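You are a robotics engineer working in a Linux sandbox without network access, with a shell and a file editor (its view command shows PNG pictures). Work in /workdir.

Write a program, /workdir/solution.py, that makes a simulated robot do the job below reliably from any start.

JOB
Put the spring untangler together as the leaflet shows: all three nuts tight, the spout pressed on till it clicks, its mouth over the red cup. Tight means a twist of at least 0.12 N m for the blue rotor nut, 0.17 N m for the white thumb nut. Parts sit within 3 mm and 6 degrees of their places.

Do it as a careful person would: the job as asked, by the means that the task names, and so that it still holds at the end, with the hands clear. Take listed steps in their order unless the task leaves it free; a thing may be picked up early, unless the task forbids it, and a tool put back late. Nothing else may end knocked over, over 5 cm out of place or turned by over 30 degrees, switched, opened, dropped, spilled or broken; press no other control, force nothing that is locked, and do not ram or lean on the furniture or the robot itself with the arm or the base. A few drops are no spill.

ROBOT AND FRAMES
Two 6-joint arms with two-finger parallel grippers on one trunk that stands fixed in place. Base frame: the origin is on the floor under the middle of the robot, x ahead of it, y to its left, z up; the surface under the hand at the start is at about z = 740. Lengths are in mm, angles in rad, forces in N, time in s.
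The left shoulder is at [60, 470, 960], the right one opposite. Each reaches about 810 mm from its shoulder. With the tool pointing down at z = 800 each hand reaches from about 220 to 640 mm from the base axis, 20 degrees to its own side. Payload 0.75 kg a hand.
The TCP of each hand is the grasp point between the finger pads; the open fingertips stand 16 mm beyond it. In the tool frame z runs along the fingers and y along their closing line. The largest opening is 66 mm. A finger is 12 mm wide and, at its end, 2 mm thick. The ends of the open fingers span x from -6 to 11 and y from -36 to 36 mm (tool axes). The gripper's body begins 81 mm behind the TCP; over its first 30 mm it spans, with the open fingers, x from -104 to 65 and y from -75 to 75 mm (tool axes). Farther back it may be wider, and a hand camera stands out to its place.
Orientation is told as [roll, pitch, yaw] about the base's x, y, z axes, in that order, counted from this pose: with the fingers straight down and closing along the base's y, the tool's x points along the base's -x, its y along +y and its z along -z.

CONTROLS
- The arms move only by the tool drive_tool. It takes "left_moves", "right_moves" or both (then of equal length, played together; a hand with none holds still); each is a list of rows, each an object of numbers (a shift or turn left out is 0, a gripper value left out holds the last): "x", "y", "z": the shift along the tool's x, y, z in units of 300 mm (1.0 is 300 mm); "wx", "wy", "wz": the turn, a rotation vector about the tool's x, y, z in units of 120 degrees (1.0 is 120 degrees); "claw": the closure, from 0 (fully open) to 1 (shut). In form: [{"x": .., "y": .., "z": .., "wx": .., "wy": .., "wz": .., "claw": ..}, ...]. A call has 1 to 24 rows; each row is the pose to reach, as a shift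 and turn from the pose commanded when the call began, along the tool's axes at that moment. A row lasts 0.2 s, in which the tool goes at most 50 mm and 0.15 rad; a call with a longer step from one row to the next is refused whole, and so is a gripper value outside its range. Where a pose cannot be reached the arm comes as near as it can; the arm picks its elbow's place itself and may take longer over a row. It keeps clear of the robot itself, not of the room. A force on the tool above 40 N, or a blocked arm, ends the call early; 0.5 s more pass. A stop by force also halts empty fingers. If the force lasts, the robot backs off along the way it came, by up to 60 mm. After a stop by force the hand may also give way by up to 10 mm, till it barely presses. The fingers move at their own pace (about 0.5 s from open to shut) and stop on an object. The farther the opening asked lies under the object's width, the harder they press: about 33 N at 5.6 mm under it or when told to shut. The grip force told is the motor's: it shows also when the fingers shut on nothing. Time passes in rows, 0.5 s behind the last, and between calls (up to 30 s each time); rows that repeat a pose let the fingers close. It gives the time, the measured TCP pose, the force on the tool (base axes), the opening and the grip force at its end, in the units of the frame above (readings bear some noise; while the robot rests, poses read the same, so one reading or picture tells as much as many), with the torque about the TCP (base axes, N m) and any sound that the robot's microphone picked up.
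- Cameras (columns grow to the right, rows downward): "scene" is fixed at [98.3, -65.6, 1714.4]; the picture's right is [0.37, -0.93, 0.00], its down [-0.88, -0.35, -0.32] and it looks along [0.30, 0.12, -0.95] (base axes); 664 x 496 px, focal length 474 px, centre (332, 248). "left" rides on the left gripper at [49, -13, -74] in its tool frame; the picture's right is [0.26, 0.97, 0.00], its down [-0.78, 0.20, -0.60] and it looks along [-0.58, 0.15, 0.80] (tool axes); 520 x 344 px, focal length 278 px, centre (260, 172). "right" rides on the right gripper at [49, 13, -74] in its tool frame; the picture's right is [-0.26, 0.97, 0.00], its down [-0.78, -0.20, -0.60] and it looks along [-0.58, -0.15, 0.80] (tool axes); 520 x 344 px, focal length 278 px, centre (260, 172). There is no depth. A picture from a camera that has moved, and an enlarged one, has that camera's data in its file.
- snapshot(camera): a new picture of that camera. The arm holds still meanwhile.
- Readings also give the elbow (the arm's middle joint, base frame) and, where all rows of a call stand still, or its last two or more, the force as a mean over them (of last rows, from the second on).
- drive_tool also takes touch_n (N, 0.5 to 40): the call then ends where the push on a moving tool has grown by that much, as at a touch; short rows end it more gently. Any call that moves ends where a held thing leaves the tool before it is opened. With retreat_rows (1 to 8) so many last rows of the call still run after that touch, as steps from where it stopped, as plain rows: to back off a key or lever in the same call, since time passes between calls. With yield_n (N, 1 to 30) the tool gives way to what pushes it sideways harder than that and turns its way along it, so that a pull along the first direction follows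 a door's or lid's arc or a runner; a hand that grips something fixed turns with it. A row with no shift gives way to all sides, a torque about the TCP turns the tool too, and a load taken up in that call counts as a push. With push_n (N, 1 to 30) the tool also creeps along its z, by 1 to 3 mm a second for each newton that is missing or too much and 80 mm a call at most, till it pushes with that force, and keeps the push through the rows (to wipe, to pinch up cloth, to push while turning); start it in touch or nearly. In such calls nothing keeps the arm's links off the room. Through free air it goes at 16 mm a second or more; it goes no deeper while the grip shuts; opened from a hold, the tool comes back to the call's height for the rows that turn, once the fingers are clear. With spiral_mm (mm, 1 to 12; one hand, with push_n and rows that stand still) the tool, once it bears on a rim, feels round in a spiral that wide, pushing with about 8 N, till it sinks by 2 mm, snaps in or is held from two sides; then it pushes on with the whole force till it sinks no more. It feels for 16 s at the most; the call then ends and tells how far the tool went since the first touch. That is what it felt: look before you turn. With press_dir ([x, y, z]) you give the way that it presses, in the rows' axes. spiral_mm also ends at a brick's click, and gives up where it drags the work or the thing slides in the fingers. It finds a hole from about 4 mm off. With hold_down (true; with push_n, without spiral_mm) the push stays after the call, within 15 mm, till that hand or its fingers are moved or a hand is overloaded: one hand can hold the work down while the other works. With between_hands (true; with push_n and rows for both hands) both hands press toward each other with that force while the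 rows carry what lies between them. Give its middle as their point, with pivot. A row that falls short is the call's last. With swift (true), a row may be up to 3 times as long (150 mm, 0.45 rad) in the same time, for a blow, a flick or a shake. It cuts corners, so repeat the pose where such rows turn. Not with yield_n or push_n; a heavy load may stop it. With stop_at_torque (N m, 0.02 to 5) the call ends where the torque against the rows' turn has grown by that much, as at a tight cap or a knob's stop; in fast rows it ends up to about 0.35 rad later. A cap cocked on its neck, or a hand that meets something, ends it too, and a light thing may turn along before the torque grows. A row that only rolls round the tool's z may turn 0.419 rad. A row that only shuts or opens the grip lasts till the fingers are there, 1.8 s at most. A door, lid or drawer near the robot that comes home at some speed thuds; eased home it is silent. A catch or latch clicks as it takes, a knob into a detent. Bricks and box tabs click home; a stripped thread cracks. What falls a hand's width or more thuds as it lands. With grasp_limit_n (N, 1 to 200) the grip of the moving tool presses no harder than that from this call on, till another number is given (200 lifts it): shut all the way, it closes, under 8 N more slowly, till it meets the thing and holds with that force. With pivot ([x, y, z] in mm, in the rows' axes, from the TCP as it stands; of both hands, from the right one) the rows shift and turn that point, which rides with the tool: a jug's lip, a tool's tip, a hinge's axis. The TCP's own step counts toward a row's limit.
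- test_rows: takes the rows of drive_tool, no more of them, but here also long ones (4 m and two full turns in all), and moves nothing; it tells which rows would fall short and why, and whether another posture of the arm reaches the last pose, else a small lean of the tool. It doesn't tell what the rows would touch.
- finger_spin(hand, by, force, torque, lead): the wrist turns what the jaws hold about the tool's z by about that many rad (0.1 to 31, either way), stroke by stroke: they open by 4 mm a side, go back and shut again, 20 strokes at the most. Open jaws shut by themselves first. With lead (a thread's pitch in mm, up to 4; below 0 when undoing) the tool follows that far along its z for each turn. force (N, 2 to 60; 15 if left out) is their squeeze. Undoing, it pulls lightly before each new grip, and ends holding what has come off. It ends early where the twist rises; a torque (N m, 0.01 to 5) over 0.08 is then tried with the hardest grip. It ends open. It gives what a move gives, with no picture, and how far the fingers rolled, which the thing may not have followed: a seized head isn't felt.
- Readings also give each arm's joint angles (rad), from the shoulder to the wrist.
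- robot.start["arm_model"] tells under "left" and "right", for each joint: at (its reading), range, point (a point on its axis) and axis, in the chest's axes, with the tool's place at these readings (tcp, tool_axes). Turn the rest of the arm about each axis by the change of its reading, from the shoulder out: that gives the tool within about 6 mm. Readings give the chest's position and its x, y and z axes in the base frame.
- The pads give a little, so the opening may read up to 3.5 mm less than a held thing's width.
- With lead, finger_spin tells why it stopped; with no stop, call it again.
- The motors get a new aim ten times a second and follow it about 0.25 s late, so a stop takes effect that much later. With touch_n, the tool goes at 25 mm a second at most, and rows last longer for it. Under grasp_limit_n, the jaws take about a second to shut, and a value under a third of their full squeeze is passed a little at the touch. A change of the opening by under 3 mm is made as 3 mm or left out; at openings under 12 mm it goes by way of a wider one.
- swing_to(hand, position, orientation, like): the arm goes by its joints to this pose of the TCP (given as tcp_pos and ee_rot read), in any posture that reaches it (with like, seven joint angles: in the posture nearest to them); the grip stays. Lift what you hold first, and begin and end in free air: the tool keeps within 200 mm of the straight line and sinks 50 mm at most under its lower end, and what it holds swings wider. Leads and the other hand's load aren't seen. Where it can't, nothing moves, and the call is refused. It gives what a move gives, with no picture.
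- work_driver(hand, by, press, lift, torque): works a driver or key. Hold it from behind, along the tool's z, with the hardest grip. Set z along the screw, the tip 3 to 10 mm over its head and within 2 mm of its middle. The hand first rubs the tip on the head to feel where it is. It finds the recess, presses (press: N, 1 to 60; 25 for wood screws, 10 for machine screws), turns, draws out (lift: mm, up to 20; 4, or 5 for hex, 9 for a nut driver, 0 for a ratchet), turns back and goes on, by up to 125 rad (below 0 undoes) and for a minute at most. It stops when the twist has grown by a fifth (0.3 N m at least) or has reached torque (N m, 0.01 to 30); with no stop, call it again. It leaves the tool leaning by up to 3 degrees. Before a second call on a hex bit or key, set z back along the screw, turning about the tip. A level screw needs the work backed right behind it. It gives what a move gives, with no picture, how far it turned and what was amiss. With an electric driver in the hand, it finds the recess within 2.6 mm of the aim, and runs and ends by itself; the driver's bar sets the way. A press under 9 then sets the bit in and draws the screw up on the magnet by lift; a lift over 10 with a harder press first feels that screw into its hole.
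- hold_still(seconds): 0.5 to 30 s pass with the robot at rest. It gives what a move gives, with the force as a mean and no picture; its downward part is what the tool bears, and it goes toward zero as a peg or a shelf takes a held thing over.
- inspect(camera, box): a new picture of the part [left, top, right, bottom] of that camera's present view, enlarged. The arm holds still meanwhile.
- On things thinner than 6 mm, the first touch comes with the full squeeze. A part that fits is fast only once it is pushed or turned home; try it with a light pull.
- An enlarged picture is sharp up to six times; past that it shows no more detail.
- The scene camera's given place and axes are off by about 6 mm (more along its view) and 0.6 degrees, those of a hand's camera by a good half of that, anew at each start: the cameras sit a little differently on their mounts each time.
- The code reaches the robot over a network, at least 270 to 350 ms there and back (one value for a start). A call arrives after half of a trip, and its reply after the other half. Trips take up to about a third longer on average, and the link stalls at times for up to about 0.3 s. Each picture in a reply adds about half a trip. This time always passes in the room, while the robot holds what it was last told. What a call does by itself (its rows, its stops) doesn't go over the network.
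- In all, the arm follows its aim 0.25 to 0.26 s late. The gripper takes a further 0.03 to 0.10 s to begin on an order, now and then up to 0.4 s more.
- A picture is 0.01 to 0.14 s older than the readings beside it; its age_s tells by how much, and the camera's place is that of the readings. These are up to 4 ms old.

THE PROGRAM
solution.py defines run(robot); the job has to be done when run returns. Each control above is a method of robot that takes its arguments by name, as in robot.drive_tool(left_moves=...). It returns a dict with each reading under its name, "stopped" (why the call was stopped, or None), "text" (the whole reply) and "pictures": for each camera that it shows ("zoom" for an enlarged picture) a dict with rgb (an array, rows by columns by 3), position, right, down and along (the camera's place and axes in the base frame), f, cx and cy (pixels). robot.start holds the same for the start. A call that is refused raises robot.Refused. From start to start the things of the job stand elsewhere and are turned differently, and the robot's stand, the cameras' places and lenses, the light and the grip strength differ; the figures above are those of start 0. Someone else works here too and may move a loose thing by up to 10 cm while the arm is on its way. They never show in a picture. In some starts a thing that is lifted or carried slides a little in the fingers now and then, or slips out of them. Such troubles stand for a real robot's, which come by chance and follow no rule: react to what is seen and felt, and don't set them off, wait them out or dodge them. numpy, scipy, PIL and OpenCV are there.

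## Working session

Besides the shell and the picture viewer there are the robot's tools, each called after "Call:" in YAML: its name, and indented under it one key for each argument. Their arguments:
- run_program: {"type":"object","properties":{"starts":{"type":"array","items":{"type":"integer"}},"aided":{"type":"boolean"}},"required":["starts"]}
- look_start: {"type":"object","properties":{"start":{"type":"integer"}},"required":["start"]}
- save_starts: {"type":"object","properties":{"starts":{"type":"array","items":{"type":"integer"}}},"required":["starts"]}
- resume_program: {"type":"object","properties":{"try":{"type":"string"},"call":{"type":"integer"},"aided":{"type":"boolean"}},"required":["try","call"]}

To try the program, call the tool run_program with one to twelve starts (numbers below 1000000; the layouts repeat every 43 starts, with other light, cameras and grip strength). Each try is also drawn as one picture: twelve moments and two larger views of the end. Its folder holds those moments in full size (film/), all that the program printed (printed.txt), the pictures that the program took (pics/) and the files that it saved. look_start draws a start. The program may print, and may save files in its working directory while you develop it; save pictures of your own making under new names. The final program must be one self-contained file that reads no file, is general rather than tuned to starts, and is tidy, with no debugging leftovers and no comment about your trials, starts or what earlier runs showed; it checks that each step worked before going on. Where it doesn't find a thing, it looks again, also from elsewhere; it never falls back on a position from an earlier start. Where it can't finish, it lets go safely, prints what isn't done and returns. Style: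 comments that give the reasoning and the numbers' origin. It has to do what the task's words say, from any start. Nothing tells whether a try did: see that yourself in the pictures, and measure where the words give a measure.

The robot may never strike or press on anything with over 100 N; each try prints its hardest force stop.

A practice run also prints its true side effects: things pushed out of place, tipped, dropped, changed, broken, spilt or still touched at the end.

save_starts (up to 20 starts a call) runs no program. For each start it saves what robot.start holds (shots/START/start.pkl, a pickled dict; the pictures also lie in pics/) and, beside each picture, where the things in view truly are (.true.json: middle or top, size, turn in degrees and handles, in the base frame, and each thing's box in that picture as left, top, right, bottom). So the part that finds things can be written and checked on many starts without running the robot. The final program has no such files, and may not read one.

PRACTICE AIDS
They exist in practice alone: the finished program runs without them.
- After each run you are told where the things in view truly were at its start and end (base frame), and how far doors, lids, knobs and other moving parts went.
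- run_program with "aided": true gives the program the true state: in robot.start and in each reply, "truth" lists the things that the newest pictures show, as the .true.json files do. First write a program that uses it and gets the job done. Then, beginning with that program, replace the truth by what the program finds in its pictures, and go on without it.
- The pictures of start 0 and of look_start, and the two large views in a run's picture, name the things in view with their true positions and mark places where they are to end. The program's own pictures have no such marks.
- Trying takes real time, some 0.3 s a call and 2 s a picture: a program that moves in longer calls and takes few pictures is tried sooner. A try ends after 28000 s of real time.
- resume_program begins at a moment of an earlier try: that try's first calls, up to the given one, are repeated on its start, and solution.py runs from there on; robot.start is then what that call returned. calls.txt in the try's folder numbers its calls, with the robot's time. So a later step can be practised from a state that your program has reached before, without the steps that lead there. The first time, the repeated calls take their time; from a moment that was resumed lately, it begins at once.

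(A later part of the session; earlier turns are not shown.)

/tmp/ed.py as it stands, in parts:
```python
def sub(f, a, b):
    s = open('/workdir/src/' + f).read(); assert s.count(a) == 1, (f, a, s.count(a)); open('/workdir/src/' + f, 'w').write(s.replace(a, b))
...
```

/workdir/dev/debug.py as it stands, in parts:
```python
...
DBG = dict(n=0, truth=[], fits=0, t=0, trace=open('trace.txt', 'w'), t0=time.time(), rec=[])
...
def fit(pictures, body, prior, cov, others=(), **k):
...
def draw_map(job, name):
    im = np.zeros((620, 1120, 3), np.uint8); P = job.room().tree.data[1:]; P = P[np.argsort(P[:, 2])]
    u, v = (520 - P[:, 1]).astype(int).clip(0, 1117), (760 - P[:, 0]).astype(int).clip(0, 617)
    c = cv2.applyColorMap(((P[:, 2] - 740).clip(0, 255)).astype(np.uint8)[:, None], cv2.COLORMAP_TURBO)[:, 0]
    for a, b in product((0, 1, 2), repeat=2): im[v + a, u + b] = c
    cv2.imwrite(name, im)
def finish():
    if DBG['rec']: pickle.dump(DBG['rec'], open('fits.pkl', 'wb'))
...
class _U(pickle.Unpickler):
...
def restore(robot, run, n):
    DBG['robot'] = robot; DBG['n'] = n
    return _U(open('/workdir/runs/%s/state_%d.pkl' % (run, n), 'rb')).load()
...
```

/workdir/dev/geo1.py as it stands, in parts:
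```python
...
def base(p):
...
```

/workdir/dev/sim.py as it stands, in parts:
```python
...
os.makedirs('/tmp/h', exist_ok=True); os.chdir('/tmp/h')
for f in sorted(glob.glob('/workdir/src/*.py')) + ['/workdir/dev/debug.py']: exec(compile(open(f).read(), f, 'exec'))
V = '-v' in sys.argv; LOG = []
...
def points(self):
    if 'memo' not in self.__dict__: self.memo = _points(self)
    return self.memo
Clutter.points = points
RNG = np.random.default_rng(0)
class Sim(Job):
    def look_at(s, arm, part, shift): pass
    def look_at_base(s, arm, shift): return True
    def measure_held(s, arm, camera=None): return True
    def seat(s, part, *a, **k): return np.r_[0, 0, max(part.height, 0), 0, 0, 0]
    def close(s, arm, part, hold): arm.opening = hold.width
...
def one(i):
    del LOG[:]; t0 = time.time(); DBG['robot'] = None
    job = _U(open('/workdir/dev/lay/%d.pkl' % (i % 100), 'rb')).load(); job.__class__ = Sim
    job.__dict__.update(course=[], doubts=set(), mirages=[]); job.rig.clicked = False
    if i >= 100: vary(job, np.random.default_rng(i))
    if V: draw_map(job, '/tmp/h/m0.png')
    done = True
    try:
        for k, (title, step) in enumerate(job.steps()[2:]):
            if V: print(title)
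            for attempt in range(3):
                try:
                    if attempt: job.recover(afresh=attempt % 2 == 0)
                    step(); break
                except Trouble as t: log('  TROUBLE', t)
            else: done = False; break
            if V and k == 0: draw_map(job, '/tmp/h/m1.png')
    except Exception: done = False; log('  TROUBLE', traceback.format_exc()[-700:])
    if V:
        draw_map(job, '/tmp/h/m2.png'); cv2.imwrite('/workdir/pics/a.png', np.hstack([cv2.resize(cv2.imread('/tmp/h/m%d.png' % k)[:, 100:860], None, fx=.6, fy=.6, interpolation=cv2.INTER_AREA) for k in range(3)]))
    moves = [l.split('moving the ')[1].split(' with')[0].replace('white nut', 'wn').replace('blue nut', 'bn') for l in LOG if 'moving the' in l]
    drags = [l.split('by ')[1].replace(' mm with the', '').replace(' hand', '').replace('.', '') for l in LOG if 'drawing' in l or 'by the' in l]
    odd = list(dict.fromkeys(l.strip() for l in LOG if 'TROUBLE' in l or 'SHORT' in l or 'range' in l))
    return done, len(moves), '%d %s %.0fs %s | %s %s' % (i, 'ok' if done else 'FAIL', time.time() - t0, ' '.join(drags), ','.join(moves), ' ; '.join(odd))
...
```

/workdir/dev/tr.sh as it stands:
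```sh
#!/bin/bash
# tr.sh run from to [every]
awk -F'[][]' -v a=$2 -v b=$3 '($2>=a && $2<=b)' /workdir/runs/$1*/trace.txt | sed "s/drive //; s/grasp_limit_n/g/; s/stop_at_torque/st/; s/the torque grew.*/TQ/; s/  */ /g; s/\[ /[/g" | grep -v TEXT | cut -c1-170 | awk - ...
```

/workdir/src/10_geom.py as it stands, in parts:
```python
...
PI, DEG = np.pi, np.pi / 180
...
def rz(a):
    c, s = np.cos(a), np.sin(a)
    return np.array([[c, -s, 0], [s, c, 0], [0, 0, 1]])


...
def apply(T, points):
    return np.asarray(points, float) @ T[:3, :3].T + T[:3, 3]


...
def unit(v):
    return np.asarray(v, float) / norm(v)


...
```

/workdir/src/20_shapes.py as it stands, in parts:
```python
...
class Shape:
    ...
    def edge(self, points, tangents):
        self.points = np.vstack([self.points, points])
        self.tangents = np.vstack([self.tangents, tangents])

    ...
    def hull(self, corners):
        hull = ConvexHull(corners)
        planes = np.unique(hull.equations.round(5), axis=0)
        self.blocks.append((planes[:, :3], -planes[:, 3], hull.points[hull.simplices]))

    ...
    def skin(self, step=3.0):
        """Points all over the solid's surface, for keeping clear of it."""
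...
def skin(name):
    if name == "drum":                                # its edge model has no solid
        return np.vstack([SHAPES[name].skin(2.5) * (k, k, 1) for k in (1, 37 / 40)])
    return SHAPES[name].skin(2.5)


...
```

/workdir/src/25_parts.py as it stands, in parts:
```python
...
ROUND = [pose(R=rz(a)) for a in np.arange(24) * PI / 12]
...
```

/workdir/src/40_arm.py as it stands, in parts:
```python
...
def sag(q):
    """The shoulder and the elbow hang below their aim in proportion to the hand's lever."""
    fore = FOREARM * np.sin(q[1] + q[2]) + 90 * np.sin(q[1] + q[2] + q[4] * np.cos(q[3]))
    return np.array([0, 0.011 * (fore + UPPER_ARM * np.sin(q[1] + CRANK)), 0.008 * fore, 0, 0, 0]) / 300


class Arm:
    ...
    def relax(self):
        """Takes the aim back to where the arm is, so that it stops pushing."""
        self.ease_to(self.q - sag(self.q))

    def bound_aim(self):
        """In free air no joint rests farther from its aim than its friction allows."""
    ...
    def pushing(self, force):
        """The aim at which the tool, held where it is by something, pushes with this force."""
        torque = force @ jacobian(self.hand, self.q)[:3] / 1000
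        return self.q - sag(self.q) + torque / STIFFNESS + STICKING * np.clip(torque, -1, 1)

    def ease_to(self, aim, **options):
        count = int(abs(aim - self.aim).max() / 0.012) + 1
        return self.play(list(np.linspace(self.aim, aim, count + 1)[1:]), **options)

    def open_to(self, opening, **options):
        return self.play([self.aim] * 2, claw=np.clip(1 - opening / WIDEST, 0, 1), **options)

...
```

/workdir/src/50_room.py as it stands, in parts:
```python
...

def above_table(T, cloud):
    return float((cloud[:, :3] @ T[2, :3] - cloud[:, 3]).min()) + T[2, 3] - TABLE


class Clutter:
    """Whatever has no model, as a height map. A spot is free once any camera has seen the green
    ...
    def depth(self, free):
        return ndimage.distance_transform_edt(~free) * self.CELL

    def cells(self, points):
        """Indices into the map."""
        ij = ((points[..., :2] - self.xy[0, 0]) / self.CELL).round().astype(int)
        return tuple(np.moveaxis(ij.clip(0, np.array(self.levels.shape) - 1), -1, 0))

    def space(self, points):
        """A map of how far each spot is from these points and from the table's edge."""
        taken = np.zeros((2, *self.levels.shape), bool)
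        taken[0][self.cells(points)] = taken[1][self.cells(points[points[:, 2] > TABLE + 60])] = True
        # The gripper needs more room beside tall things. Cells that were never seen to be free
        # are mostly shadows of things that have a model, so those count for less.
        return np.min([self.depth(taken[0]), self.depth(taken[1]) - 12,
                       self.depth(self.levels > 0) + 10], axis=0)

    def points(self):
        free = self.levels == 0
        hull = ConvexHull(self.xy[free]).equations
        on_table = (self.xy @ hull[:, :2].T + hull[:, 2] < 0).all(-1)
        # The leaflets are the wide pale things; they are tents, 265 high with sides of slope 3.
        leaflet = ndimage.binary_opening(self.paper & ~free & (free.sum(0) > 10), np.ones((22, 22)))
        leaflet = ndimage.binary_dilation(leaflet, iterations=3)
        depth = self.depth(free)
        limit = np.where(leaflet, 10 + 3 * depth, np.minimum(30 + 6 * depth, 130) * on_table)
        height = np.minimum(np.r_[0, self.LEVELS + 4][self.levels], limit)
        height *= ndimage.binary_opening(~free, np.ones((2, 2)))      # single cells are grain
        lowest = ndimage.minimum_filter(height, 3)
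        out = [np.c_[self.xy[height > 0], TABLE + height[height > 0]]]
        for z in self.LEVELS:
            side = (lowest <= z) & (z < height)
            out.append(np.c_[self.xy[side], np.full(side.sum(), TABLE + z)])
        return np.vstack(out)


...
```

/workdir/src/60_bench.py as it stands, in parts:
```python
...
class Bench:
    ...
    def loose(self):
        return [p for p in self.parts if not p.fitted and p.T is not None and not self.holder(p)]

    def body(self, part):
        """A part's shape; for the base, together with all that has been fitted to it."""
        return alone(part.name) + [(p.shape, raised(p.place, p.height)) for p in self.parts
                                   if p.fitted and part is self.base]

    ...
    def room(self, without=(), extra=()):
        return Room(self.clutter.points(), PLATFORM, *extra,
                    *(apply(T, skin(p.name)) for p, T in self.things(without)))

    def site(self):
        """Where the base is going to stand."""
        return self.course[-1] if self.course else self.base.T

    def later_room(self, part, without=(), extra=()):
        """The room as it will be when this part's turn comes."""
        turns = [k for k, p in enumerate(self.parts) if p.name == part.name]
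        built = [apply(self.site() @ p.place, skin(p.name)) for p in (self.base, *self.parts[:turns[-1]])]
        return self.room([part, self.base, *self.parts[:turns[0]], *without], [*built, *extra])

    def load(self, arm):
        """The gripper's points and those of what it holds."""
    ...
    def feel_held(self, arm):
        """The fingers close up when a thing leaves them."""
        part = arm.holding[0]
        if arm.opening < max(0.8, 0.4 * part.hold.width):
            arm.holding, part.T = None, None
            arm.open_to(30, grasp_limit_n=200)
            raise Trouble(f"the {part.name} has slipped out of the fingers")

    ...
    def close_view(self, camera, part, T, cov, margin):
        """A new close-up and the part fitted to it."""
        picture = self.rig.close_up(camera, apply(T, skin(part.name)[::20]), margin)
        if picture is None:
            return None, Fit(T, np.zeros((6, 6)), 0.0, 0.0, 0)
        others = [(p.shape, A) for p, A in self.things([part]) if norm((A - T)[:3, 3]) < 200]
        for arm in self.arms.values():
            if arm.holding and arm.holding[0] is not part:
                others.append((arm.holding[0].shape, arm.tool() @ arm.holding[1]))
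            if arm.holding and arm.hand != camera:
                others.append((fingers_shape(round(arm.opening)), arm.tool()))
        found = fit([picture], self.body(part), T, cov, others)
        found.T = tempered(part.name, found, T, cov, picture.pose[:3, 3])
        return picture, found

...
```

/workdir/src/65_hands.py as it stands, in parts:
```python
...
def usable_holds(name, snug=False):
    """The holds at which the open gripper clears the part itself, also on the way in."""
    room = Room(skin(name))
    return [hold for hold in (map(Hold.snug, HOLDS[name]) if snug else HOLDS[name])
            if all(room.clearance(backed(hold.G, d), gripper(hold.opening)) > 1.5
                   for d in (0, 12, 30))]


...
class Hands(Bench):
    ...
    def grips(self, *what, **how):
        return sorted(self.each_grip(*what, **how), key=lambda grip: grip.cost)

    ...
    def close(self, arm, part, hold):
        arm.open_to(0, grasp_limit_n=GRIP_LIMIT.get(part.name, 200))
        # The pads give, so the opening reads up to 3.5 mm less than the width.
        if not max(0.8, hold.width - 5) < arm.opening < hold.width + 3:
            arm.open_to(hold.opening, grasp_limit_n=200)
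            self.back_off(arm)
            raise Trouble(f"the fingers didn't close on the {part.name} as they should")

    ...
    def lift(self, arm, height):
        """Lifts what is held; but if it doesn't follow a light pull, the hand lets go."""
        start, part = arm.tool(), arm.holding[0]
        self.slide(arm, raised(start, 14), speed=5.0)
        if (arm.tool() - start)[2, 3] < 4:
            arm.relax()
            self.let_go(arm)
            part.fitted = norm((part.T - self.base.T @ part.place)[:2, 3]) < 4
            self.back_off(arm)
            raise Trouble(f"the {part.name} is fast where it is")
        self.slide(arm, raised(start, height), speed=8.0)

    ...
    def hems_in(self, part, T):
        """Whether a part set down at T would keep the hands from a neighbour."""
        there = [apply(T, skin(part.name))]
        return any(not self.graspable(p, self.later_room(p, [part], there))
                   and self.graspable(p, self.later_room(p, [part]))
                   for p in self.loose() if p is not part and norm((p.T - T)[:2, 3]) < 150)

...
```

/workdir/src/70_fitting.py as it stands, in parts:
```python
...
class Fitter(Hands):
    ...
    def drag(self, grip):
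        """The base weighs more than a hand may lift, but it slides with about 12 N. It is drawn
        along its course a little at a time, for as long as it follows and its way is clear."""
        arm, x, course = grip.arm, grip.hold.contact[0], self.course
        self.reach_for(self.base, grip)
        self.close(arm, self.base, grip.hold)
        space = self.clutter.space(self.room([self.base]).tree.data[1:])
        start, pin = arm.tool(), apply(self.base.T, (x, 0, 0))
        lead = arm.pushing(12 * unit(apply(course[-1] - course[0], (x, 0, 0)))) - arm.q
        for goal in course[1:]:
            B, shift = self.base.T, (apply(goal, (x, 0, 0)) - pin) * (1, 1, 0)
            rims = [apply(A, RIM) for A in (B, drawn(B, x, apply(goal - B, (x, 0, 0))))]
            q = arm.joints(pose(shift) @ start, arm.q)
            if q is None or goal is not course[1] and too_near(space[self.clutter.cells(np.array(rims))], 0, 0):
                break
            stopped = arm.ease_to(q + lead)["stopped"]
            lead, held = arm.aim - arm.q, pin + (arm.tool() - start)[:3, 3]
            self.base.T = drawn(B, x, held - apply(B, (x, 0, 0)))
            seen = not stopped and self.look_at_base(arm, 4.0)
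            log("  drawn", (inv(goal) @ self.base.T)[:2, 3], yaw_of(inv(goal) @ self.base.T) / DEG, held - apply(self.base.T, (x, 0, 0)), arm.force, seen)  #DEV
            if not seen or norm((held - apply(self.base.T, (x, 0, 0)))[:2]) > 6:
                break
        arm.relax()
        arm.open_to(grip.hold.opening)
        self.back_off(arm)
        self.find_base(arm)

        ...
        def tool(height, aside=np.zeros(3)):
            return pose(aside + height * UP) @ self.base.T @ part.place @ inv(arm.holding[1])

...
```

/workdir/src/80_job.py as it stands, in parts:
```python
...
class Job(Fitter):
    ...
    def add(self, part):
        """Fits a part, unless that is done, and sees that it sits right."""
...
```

View /workdir/pics/a.png

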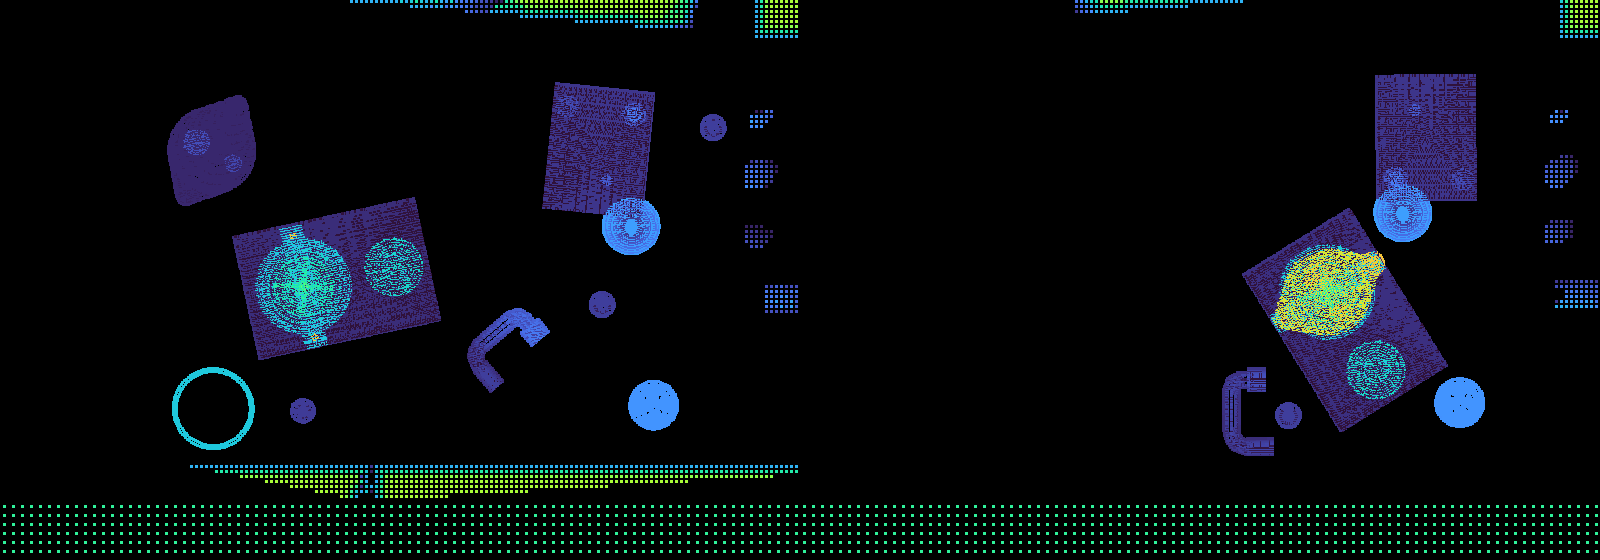

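```bash
cd /workdir && ls runs/028_start15/fits/019[45]* runs/028_start11/fits/018[36]* runs/028_start16/fits/064[5-7]* runs/028_start14/fits/018[78]*; cat dev/sh.py; python3 - <<'EOF'
import cv2,glob,numpy as np
fs=sorted(glob.glob('runs/028_start15/fits/019[45]*'))+sorted(glob.glob('runs/028_start14/fits/018[78]*'))[-1:]+sorted(glob.glob('runs/028_start11/fits/0186*'))+sorted(glob.glob('runs/028_start16/fits/064[5-7]*'))[-1:]+sorted(glob.glob('runs/028_start10/fits/030[4-6]*'))[-1:]
ims=[cv2.resize(cv2.imread(f),(480,318)) for f in fs]
cv2.imwrite('pics/b.png',np.vstack([np.hstack(ims[:3]),np.hstack(ims[3:6])]))
EOF
```

```text
runs/028_start11/fits/0186_rotor.jpg
runs/028_start14/fits/0187_lid.jpg
runs/028_start14/fits/0188_lid.jpg
runs/028_start15/fits/0194_lid.jpg
runs/028_start15/fits/0195_lid.jpg
runs/028_start16/fits/0647_whitenut.jpg
import sys,glob,cv2,numpy as np
# usage: sh.py run cols scale pattern... 
run=sorted(glob.glob('/workdir/runs/%s*'%sys.argv[1]))[-1]; c=int(sys.argv[2]); k=float(sys.argv[3]); fs=[]
for p in sys.argv[4:]: fs+=sorted(glob.glob(run+'/'+p))
ims=[cv2.resize(cv2.imread(f),None,fx=k,fy=k,interpolation=cv2.INTER_AREA) for f in fs]
h=max(i.shape[0] for i in ims); w=max(i.shape[1] for i in ims); M=np.zeros((h*((len(ims)+c-1)//c),w*c,3),np.uint8)
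for j,(i,f) in enumerate(zip(ims,fs)):
    cv2.putText(i,f.split('/')[-1][:-4],(3,12),0,.45,(0,255,255)); M[(j//c)*h:(j//c)*h+i.shape[0],(j%c)*w:(j%c)*w+i.shape[1]]=i
cv2.imwrite('/workdir/pics/a.png',M); print(len(fs),M.shape)
```

View /workdir/pics/b.png

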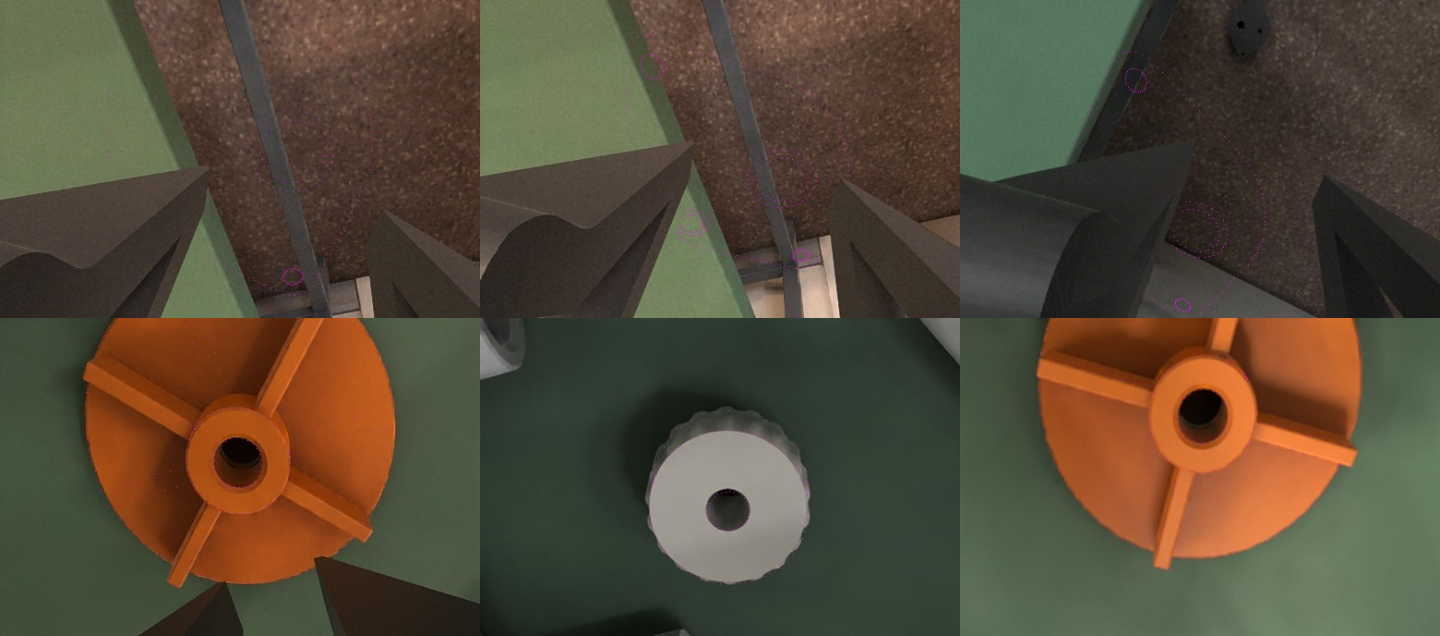

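```bash
cd /workdir && grep -h -i "left the\|slid\|slip" runs/02[0-8]_start*/trace.txt | grep -v "TEXT\|# " | sed 's/  */ /g' | cut -c1-190 | tail -12; grep -c "" /dev/null; grep -l "left the" runs/02[0-8]_start*/trace.txt; dev/tr.sh 028_start13 584 591; grep -h "off/tilt" runs/028_start1[0-7]/log.txt | cut -c1-200
```

```text
[722] drive l 1 [395.4 185.6 910.6] F [-0.4 -0.4 -0.3] M [-0.04 -0.08 0. ] o 0.0 26.1 stopped in row 1 (left hand): the held thing left the tool; the commanded pose is now the measured one
[225] drive l 24 [458.2 208.2 820.4] F [ 2.8 -1.4 0.3] M [0.14 0.12 0.09] o 0.0 25.4 stopped in row 24 (left hand): the held thing left the tool; the commanded pose is now the measured one
[192] drive l 7 [416.4 224.2 815.4] F [ 1.3 -0.4 -0.2] M [-0.05 0.15 -0.01] o 0.0 26.0 stopped in row 7 (left hand): the held thing left the tool; the commanded pose is now the measured one
[188] drive l 21 [356.6 150.7 817.6] F [-0.6 1.7 -0.4] M [-0.2 0.01 -0.03] o 0.0 25.9 stopped in row 20 (left hand): the held thing left the tool; the commanded pose is now the measured one
[452] drive l 23 [408. 185.2 949.4] F [-2.3 1.7 -1.2] M [-0.07 -0.13 0.06] o 0.0 25.8 stopped in row 5 (left hand): the held thing left the tool; the commanded pose is now the measured one
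[206] drive l 24 [558.7 219.5 946. ] F [ 5. -3.1 1.7] M [ 0.18 0.16 -0.06] o 0.0 24.7 stopped in row 5 (left hand): the held thing left the tool; the commanded pose is now the measured one
[275] drive l 24 [431.2 193.8 814.2] F [-0.3 0.7 0.7] M [-0.09 -0.01 0. ] o 0.0 25.4 stopped in row 19 (left hand): the held thing left the tool; the commanded pose is now the measured one
[594] drive l 8 [321.4 189.9 790. ] F [-1.2 1.4 -0.3] M [-0.01 0.12 0.08] o 0.0 25.9 stopped in row 6 (left hand): the held thing left the tool; the commanded pose is now the measured one
[941] drive l 1 [454. 273.7 902.1] F [-1.2 1.3 -0.2] M [ 0.01 -0.12 0. ] o 0.0 24.2 stopped in row 1 (left hand): the held thing left the tool; the commanded pose is now the measured one
[238] drive l 20 [491.3 56.7 836.2] F [-1.5 0.7 0.2] M [-0.01 0.02 0.02] o 0.0 26.0 stopped in row 18 (left hand): the held thing left the tool; the commanded pose is now the measured one
[266] drive l 13 [437.3 103. 836.4] F [ 1.3 0.1 -0.2] M [ 0.11 0.17 -0.12] o 0.0 26.5 stopped in row 10 (left hand): the held thing left the tool; the commanded pose is now the measured one
[319] drive l 17 [440.8 46.7 836.2] F [-0.1 0.3 0.1] M [ 0.09 0.05 -0.07] o 0.0 23.5 stopped in row 15 (left hand): the held thing left the tool; the commanded pose is now the measured one
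0
runs/020_start4/trace.txt
runs/025_start1/trace.txt
runs/025_start4/trace.txt
runs/025_start5/trace.txt
runs/025_start9/trace.txt
runs/028_start10/trace.txt
runs/028_start15/trace.txt
[584] l 7 [315. 201.6 811.4] F [0.5 -0.5 3.7] M [0.13 0.12 -0.03] o 15.8 0.1 
[584] home True 0
[585] l 2 [314.9 201.6 811. ] F [1.4 -1.6 8. ] M [0.11 0.15 -0.07] o 1.5 31.5 {'g': 200} 
[586] l 5 [313.4 202.5 822.6] F [0.7 -0.6 -6. ] M [-0.17 -0.15 -0.03] o 1.5 32.0 
[587] l 6 [314.3 202.1 847.5] F [1.4 0.1 -6.7] M [-0.14 -0.13 0. ] o 1.5 31.8 
[588] fit drum left f406 e0.80 p0.17 n284 [0.44 0.05 -0.26] [-0.58 -0.52 -0. ] [278.2 218.93 777.4 ] 0.1s
[589] l 24 [369.4 164.8 939.7] F [-6.2 5.1 -2.4] M [-0.15 -0.16 -0.01] o 1.2 32.3 
[590] l 13 [402.4 146.7 925.8] F [-0.5 0.1 2. ] M [0.15 0.16 -0.03] o 1.2 32.1 
[591] l 2 [401.8 146.8 923.6] F [-3.4 3.4 -0.1] M [-0.04 -0.12 0.02] o 30.2 0.1 {'g': 200} 
[591] # the drum has slipped out of the fingers
```

```bash
cd /workdir && for f in runs/020_start4 runs/025_start{1,4,5,9}; do grep -A3 "left the tool" $f/trace.txt | grep "# .*slipped" | sed "s#^#$f #"; done; ls runs | tail -40 | tr '\n' ' '; grep -h "off/tilt" runs/028_start1[0-7]/trace.txt | cut -c1-220; grep -n "def tempered" -A22 src/30_vision.py
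```

```text
runs/025_start5 [453] #   the blue nut has slipped out of the fingers
runs/025_start9 [207] #   the drum has slipped out of the fingers
runs/025_start9 [595] #   the lid has slipped out of the fingers
018_start4 019_start4 020_start4 021_start4 021_start8 022_start4 023_start4 024_start0 024_start11 024_start14 024_start15 024_start17 024_start2 024_start3 024_start6 024_start7 024_start8 025_start1 025_start4 025_start5 025_start9 026_start4 027_start0 027_start1 027_start2 027_start3 027_start4 027_start5 027_start6 027_start7 027_start8 027_start9 028_start10 028_start11 028_start12 028_start13 028_start14 028_start15 028_start16 028_start17 259:def tempered(name, found, prior, cov, eye):
260-    """One picture tells distance only by apparent size, and an edge may show 0.3 mm off. So along
261-    the line of sight the prior gets back some of the say that the fit has taken from it."""
262-    ray = apply(inv(found.T), eye) - middle_of(name, np.eye(4))
263-    noise = spread(0.1, 0.1)
264-    noise[:3, :3] += np.outer(ray, ray) * (0.6 / np.ptp(skin(name)[:, :2], axis=0).min()) ** 2
265-    stiff, kept = np.linalg.inv(cov), np.linalg.inv(np.eye(6) + found.information @ noise)
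266-    return found.T @ nudge(np.linalg.solve(kept @ found.information + stiff,
267-                                           (np.eye(6) - kept) @ stiff @ gap(found.T, prior)))
268-
269-
270-def scan(picture, name, body, cell):
271-    """(merit, rest, pose) of the likeliest ways in which a thing rests with its middle in this cell."""
272-    middle, radius = cell.mean(0), size_of(name)
273-    scale, blur = picture.f / norm(middle - picture.pose[:3, 3]), 1.2 + 0.08 * radius
274-    spots = np.mgrid[cell[0, 0]:cell[-1, 0]:1.4 * blur, cell[0, 1]:cell[-1, 1]:1.4 * blur,
275-                     TABLE:TABLE + 1].reshape(3, -1).T
276-    uv = picture.project(spots + UP * skin(name)[:, 2].mean() * (name != "spout"))
277-    spots, uv = spots[picture.inside(uv)], uv[picture.inside(uv)].astype(int)
278-    if name != "drum":                                # its colour depends on what is behind it
279-        colour = picture.colour(colour_of(name))
280-        near, far = (cv2.blur(colour, (int(k * radius * scale) + 1,) * 2)[uv[:, 1], uv[:, 0]]
281-                     for k in (1.4, 5))
```

```bash
cd /workdir && export OMP_NUM_THREADS=1 OPENBLAS_NUM_THREADS=1; cat > /tmp/d2.py <<'EOF'
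import sys; sys.argv=['x']
exec(open('/workdir/dev/sim.py').read().split("if __name__")[0])
ims=[]
for s in range(10,18):
    f=sorted(glob.glob('/workdir/runs/028_start%d/state_*.pkl'%s),key=lambda f:int(f.split('_')[-1][:-4]))[2]
    job=_U(open(f,'rb')).load() if not DBG.__setitem__('robot',None) else 0
    c=job.clutter; free=c.levels==0
    im=np.zeros(free.shape+(3,),np.uint8); im[free]=(0,140,0); im[~free]=(c.levels[~free]*5+40)[:,None]
    op=ndimage.binary_opening(free,np.ones((5,5))); hull=ConvexHull(c.xy[op]).equations; d=-(c.xy@hull[:,:2].T+hull[:,2]).max(-1)
    im[abs(d)<2.6]=(0,0,255)
    ims.append(cv2.resize(im[::-1,::-1],None,fx=1.7,fy=1.7,interpolation=cv2.INTER_NEAREST))
cv2.imwrite('/workdir/pics/a.png',np.vstack([np.hstack(ims[:4]),np.hstack(ims[4:])]))
EOF
python3 /tmp/d2.py
```

```text
(no output)
```

View /workdir/pics/a.png

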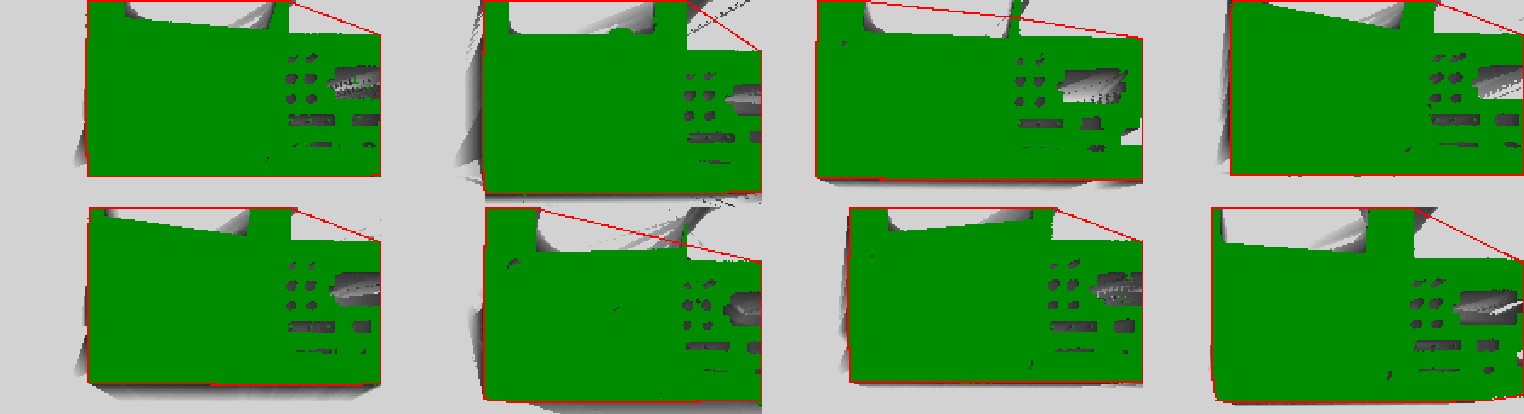

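```bash
cd /workdir && export OMP_NUM_THREADS=1 OPENBLAS_NUM_THREADS=1; cat > /tmp/e.py <<'EOF'
exec(open('/workdir/dev/ed.py').read())
sub('50_room.py','''    def cells(self, points):''','''    def inland(self):
        """How far each spot lies within the table's edge. The table's side is green too, which
        puts the edge up to 10 mm too far out."""
        top = ndimage.binary_opening(self.levels == 0, np.ones((5, 5)))
        hull = ConvexHull(self.xy[top]).equations
        return -(self.xy @ hull[:, :2].T + hull[:, 2]).max(-1) - 7

    def cells(self, points):''')
sub('50_room.py','''self.depth(self.levels > 0) + 10], axis=0)''','''self.depth(self.levels > 0) + 10, self.inland()], axis=0)''')
sub('50_room.py','''        free = self.levels == 0
        hull = ConvexHull(self.xy[free]).equations
        on_table = (self.xy @ hull[:, :2].T + hull[:, 2] < 0).all(-1)
''','''        free, on_table = self.levels == 0, self.inland() > 5
''')
sub('50_room.py','''def above_table(''','''def smeared(points, mm):
    """Where a thing's points may come to lie if it ends up this far from where it is meant to."""
    return np.vstack([points[k % 2::2] + rz(k * PI / 3) @ (mm, 0, 0) for k in range(6)])


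def above_table(''')
sub('60_bench.py','''        built = [apply(self.site() @ p.place, skin(p.name)) for p in (self.base, *self.parts[:turns[-1]])]
''','''        built = [apply(self.site() @ p.place, skin(p.name)) for p in self.parts[:turns[-1]]]
        built.append(smeared(apply(self.site(), skin("base")), 8 * bool(self.course)))
''')
sub('65_hands.py','''there = [apply(T, skin(part.name))]''','''there = [smeared(apply(T, skin(part.name)), 6)]''')
sub('60_bench.py','''if arm.opening < max(0.8, 0.4 * part.hold.width):''','''if arm.opening < max(0.3, 0.5 * part.hold.width - 2):''')
sub('65_hands.py','''max(0.8, hold.width - 5)''','''max(0.3, hold.width - 5)''')
sub('60_bench.py','''        found = fit([picture], self.body(part), T, cov, others)
''','''        # The rotor's disc fits at any turn, so its blades are tried all round.
        turns = ROUND[:6] if part.name == "rotor" and part in self.loose() else ROUND[:1]
        T, found = max(((T @ S, fit([picture], self.body(part), T @ S, cov, others)) for S in turns),
                       key=lambda tried: tried[1].edges + 0.02 * np.allclose(tried[0], T))
''')
sub('40_arm.py','''    def ease_to(self, aim, **options):
        count = int(abs(aim - self.aim).max() / 0.012) + 1''','''    def ease_to(self, aim, step=0.012, **options):
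        count = int(abs(aim - self.aim).max() / step) + 1''')
sub('70_fitting.py','''        lead = arm.pushing(12 * unit(apply(course[-1] - course[0], (x, 0, 0)))) - arm.q
''','''        lead = arm.pushing(12 * unit(apply(course[-1] - course[0], (x, 0, 0)))) - arm.q
''')
sub('70_fitting.py','''            stopped = arm.ease_to(q + lead)["stopped"]
            lead, held = arm.aim - arm.q, pin + (arm.tool() - start)[:3, 3]
''','''            stopped = arm.ease_to(q + lead, 0.025)["stopped"]
            lead = arm.aim - arm.q
            arm.relax()                               # under load the pads creep
            held = pin + (arm.tool() - start)[:3, 3]
''')
sub('70_fitting.py','''                break
        arm.relax()
        arm.open_to(grip.hold.opening)''','''                break
        arm.open_to(grip.hold.opening)''')
sub('40_arm.py','''        self.ease_to(self.q - sag(self.q))

    def bound''','''        self.ease_to(self.q - sag(self.q), 0.03)

    def bound''')
EOF
python3 /tmp/e.py; cat > /tmp/d3.py <<'EOF'
import sys; sys.argv=['x','-v']
exec(open('/workdir/dev/sim.py').read().split("if __name__")[0])
job = restore(None, '028_start16', 641); job.__class__ = Sim
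p=[p for p in job.loose() if p.name=='white nut'][0]; sp=job.parts[7]
print(job.base.T[:3,3], sp.T[:3,3])
p.T[:2,3]=(281,-62)
print(len(job.grips(p,p.T,job.room([p]))), len(job.grips(p,p.T,job.room([p]),usable_holds(p.name,True))), len(job.grips(sp,sp.T,job.room([sp]))))
job.add(p)
EOF
dev/tr.sh 028_start16 645 658 | grep "fit\|#"; python3 /tmp/d3.py 2>&1 | tail -8
```

```text
[647] fit white nut right f1025 e0.55 p0.94 n132 [-1.69 -0.03 -0.71] [-0.26 -0.24 -0. ] [283.48 -67.53 739.29] 0.1s
[647] # there is no room for the fingers at the white nut
[654] fit base scene f2296 e0.69 p0.90 n911 [-0.86 0.47 -1.49] [-0.04 0.28 0.04] [410.81 -105.89 738.51] 0.2s
[655] fit white nut scene f3388 e0.83 p0.95 n135 [1.46 0.04 -0. ] [0.18 0.14 -0. ] [285.15 -67.52 739.97] 0.1s
[656] fit cup scene f3388 e0.95 p0.83 n269 [0.24 -0.44 -0.72] [-0.51 -0.37 0. ] [298.53 -239.17 739.28] 0.1s
[657] fit spout scene f3388 e0.66 p1.00 n187 [-1.05 0.55 -0.31] [-1.82 -0.31 -0.77] [322.13 -43.89 752.48] 0.1s
[658] fit funnel scene f3388 e0.96 p0.93 n203 [0.01 0.05 -0.27] [0.1 0.01 0. ] [488.19 -181.76 739.73] 0.1s
[658] # no hand can get at the white nut
[ 409.83 -105.94  740.  ] [321.1  -43.59 751.89]
3 5 30
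```

```bash
cd /workdir && dev/tr.sh 025_start9 934 942 | cut -c1-130; dev/tr.sh 020_start4 716 723 | cut -c1-130; for s in 5 9; do grep "# " runs/025_start$s/trace.txt | grep -v "peck\|seat\|turned\|tighten\|stroke\|press\|off/" | sed 's/  */ /g; s/the //g' | cut -c1-60 | tr '\n' ' '; echo; done
```

```text
[934] l 2 [446.6 259.5 903. ] F [-5.4 2.8 14.1] M [0.01 0.16 0.22] o 21.8 33.4 
[935] l 1 [446.7 261.8 902.5] F [-2.4 3.1 12.2] M [0.22 -0.07 -0.03] o 20.4 32.4 
[936] l 1 [447.3 263.5 902.3] F [-4.1 4.1 13.1] M [0.11 -0.07 0.03] o 19.2 32.6 
[937] l 1 [448.1 264.8 902.2] F [-5.8 4.1 14.2] M [0.07 -0.04 0.16] o 18.4 33.4 
[938] l 1 [449.1 268. 901.6] F [-7.3 6.9 15.3] M [-0.09 0.01 0.04] o 15.0 33.4 
[939] l 1 [450.3 269.3 901.6] F [-4.9 6.8 12. ] M [0.2 0.06 0.09] o 13.4 32.7 
[940] l 1 [451.7 270.1 901.4] F [-3.8 6.5 9.5] M [-0.01 0.23 0.22] o 12.2 33.2 
[941] l 1 [454. 273.7 902.1] F [-1.2 1.3 -0.2] M [0.01 -0.12 0. ] o 0.0 24.2 stopped in row 1 (left hand): the held thing left the
[941] # the left arm was stopped: stopped in row 1 (left hand): the held thing left the tool; the commanded pose is now the measur
[942] l 1 [454. 273.7 902.1] F [-2. 0.1 -0.9] M [0.03 -0.13 0. ] o 0.0 24.2 
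[716] l 1 [398.8 188.7 909.8] F [-2.7 1. 2.6] M [-0.13 -0.09 0.13] o 15.4 33.0 
[717] l 1 [398.7 188.8 909.8] F [-2.7 2.1 4.1] M [-0.11 -0.11 0.16] o 14.9 32.9 
[718] l 1 [398.2 189. 909.8] F [-5.4 2.6 3.5] M [-0.09 -0.09 0.18] o 14.3 32.8 
[719] l 1 [397.5 189.1 909.8] F [-5.5 4.4 4.3] M [-0.09 -0.14 0.22] o 14.0 33.1 
[720] l 1 [397. 189.3 909.9] F [-6.4 3.8 0.2] M [-0.09 -0.12 0.23] o 13.5 32.6 
[721] l 1 [396.5 190. 909.7] F [-5.7 3.8 7.7] M [-0.2 -0.1 0.02] o 11.6 32.5 
[722] l 1 [395.4 185.6 910.6] F [-0.4 -0.4 -0.3] M [-0.04 -0.08 0. ] o 0.0 26.1 stopped in row 1 (left hand): the held thing left 
[723] l 1 [395.6 185.4 910.5] F [3.5 -2.5 1.9] M [0.09 0.17 0.01] o 0.0 25.1 
[0] # STEP 0 calibrate cameras on base [84] # calibrated on 1 + 16 + 16 views, which miss by 1.0 to [85] # STEP 1 find parts [152] # STEP 2 draw base into reach [152] # drawing base by [-92. 56.] mm with left hand, past [ [152] # moving funnel with left hand [197] # STEP 3 put rotor on [237] # STEP 4 screw blue nut tight [353] # twists [[ 0.01 0.03 0.08 0.12 0.12 0.08 0.05] [354] # tight: wrist read 0.30 N m [365] # blue nut doesn't sit right [408] # blue nut doesn't sit right [437] # left arm was stopped: stopped in row 3 (left hand):  [444] # left arm was stopped: stopped in row 5 (left hand):  [453] # blue nut has slipped out of fingers [623] # blue nut is nowhere to be seen [624] # END at step 4 of 14 
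[0] # STEP 0 calibrate cameras on base [86] # calibrated on 1 + 16 + 13 views, which miss by 1.4 to [87] # STEP 1 find parts [189] # board doesn't show yet [189] # STEP 2 draw base into reach [189] # drawing base by [-56. 140.] mm with left hand, past  [189] # moving drum with left hand [207] # drum has slipped out of fingers [232] # drawing base by [-56. 140.] mm with left hand, past  [232] # moving drum with left hand [285] # drawing base by [ -8. 104.] mm with left hand, past  [310] # STEP 3 put rotor on [346] # STEP 4 screw blue nut tight [346] # moving blue nut with right hand [538] # twists [[ 0.01 0.04 0.06 0.12 0.12 0.05 0.12 0.05] [539] # tight: wrist read 0.35 N m [544] # STEP 5 put drum on [580] # STEP 6 put lid on [595] # lid has slipped out of fingers [679] # STEP 7 run first white nut down [772] # STEP 8 screw second white nut tight [941] # left arm was stopped: stopped in row 1 (left hand):  [987] # twists [[0.01 0.02 0.01 0.04 0.04 0.11 0.12 0.12 0.1 [988] # tight: wrist read 0.39 N m [996] # STEP 9 screw first white nut tight [1058] # twists [[0.01 0.02 0.06 0.12 0.12 0.12 0.12 0.12 0. [1059] # tight: wrist read 0.34 N m [1064] # STEP 10 put cup in its dish [1133] # passing spout to left hand [1188] # spout hasn't clicked [1195] # left arm was stopped: stopped in row 5 (left hand): [1204] # left arm was stopped: stopped in row 9 (left hand): [1209] # left arm was stopped: stopped in row 6 (left hand): [1215] # left arm was stopped: stopped in row 4 (left hand): [1220] # left arm was stopped: stopped in row 6 (left hand): [1226] # left arm was stopped: stopped in row 5 (left hand): [1227] # left arm was stopped: stopped in row 5 (left hand): [1227] # END at step 11 of 14 
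```

```bash
cd /workdir && export OMP_NUM_THREADS=1 OPENBLAS_NUM_THREADS=1; python3 - <<'EOF'
import glob,shutil
for s in range(10,18):
    f=sorted(glob.glob('/workdir/runs/028_start%d/state_*.pkl'%s),key=lambda f:int(f.split('_')[-1][:-4]))[2]; shutil.copy(f,'/workdir/dev/lay/%d.pkl'%s)
s=open('/workdir/dev/sim.py').read()
s=s.replace("Clutter.points = points\n","""Clutter.points = points
_inland = Clutter.inland
def inland(self):
    if 'memo2' not in self.__dict__: self.memo2 = _inland(self)
    return self.memo2
Clutter.inland = inland
""")
open('/workdir/dev/sim.py','w').write(s)
EOF
python3 dev/sim.py 0-17
```

```text
0 ok 16s [-62  65] left the shaft | drum,bn,wn 
1 ok 16s [-88 133] left the shaft | bn,drum,lid,wn,wn,funnel 
2 ok 14s [-89  81] left the shaft | lid,wn,spout 
3 ok 23s [-78 162] left the shaft | drum,lid,spout,bn,wn,wn 
4 ok 14s [-73  69] left the shaft | rotor,spout,wn,bn,wn 
5 ok 13s [-87  49] left the shaft | funnel,wn,wn 
6 ok 12s [-79  92] left the dish | rotor,lid,wn,wn 
7 ok 19s [-106  130] left the dish | rotor,lid 
8 ok 11s [-51  23] left the dish | wn,spout,wn 
9 ok 13s [-73  82] left the shaft | lid,bn,funnel 
10 ok 36s [-98 139] left the shaft | bn,drum,lid,wn,wn 
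11 FAIL 18s [-111  -67] right the shaft | spout,rotor,bn,wn,spout,wn TROUBLE no hand can get at the funnel
12 ok 12s [-117   55] left the dish | rotor,lid,bn 
13 FAIL 73s  | rotor,bn,drum TROUBLE there is no way to draw the base into reach
14 FAIL 72s  | drum TROUBLE there is no way to draw the base into reach
15 ok 17s [-68 156] left the shaft | lid,bn,wn,wn 
16 ok 8s [-141 -111] right the dish | spout 
17 ok 11s [-62 126] left the dish | lid,bn 
ok 15 of 18 moves 3.5
```

```bash
cd /workdir && export OMP_NUM_THREADS=1 OPENBLAS_NUM_THREADS=1; python3 - <<'EOF'
s=open('/workdir/dev/debug.py').read()
if 'inland' not in s:
    s=s.replace("    cv2.imwrite(name, im)\n","    E = job.clutter.xy[abs(job.clutter.inland()) < 2.6]; im[(760 - E[:, 0]).astype(int).clip(0, 617), (520 - E[:, 1]).astype(int).clip(0, 1117)] = 255\n    cv2.imwrite(name, im)\n")
    open('/workdir/dev/debug.py','w').write(s)
EOF
(python3 dev/why.py 11 funnel > /tmp/o1 &  python3 dev/sim.py -v 14 > /tmp/o2; wait); cat /tmp/o1 /tmp/o2
```

```text
11 FAIL 19s [-111  -67] right the shaft | spout,rotor,bn,wn,spout,wn TROUBLE no hand can get at the funnel
funnel [ 609.21 -187.82  747.22] 64.53668625052899 grips 0
0 reachable; holds 9 of 9
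draw the base into reach
  moving the drum with the left hand
  TROUBLE there is no way to draw the base into reach
  TROUBLE there is no way to draw the base into reach
  TROUBLE there is no way to draw the base into reach
14 FAIL 71s  | drum TROUBLE there is no way to draw the base into reach
ok 0 of 1 moves 1.0
```

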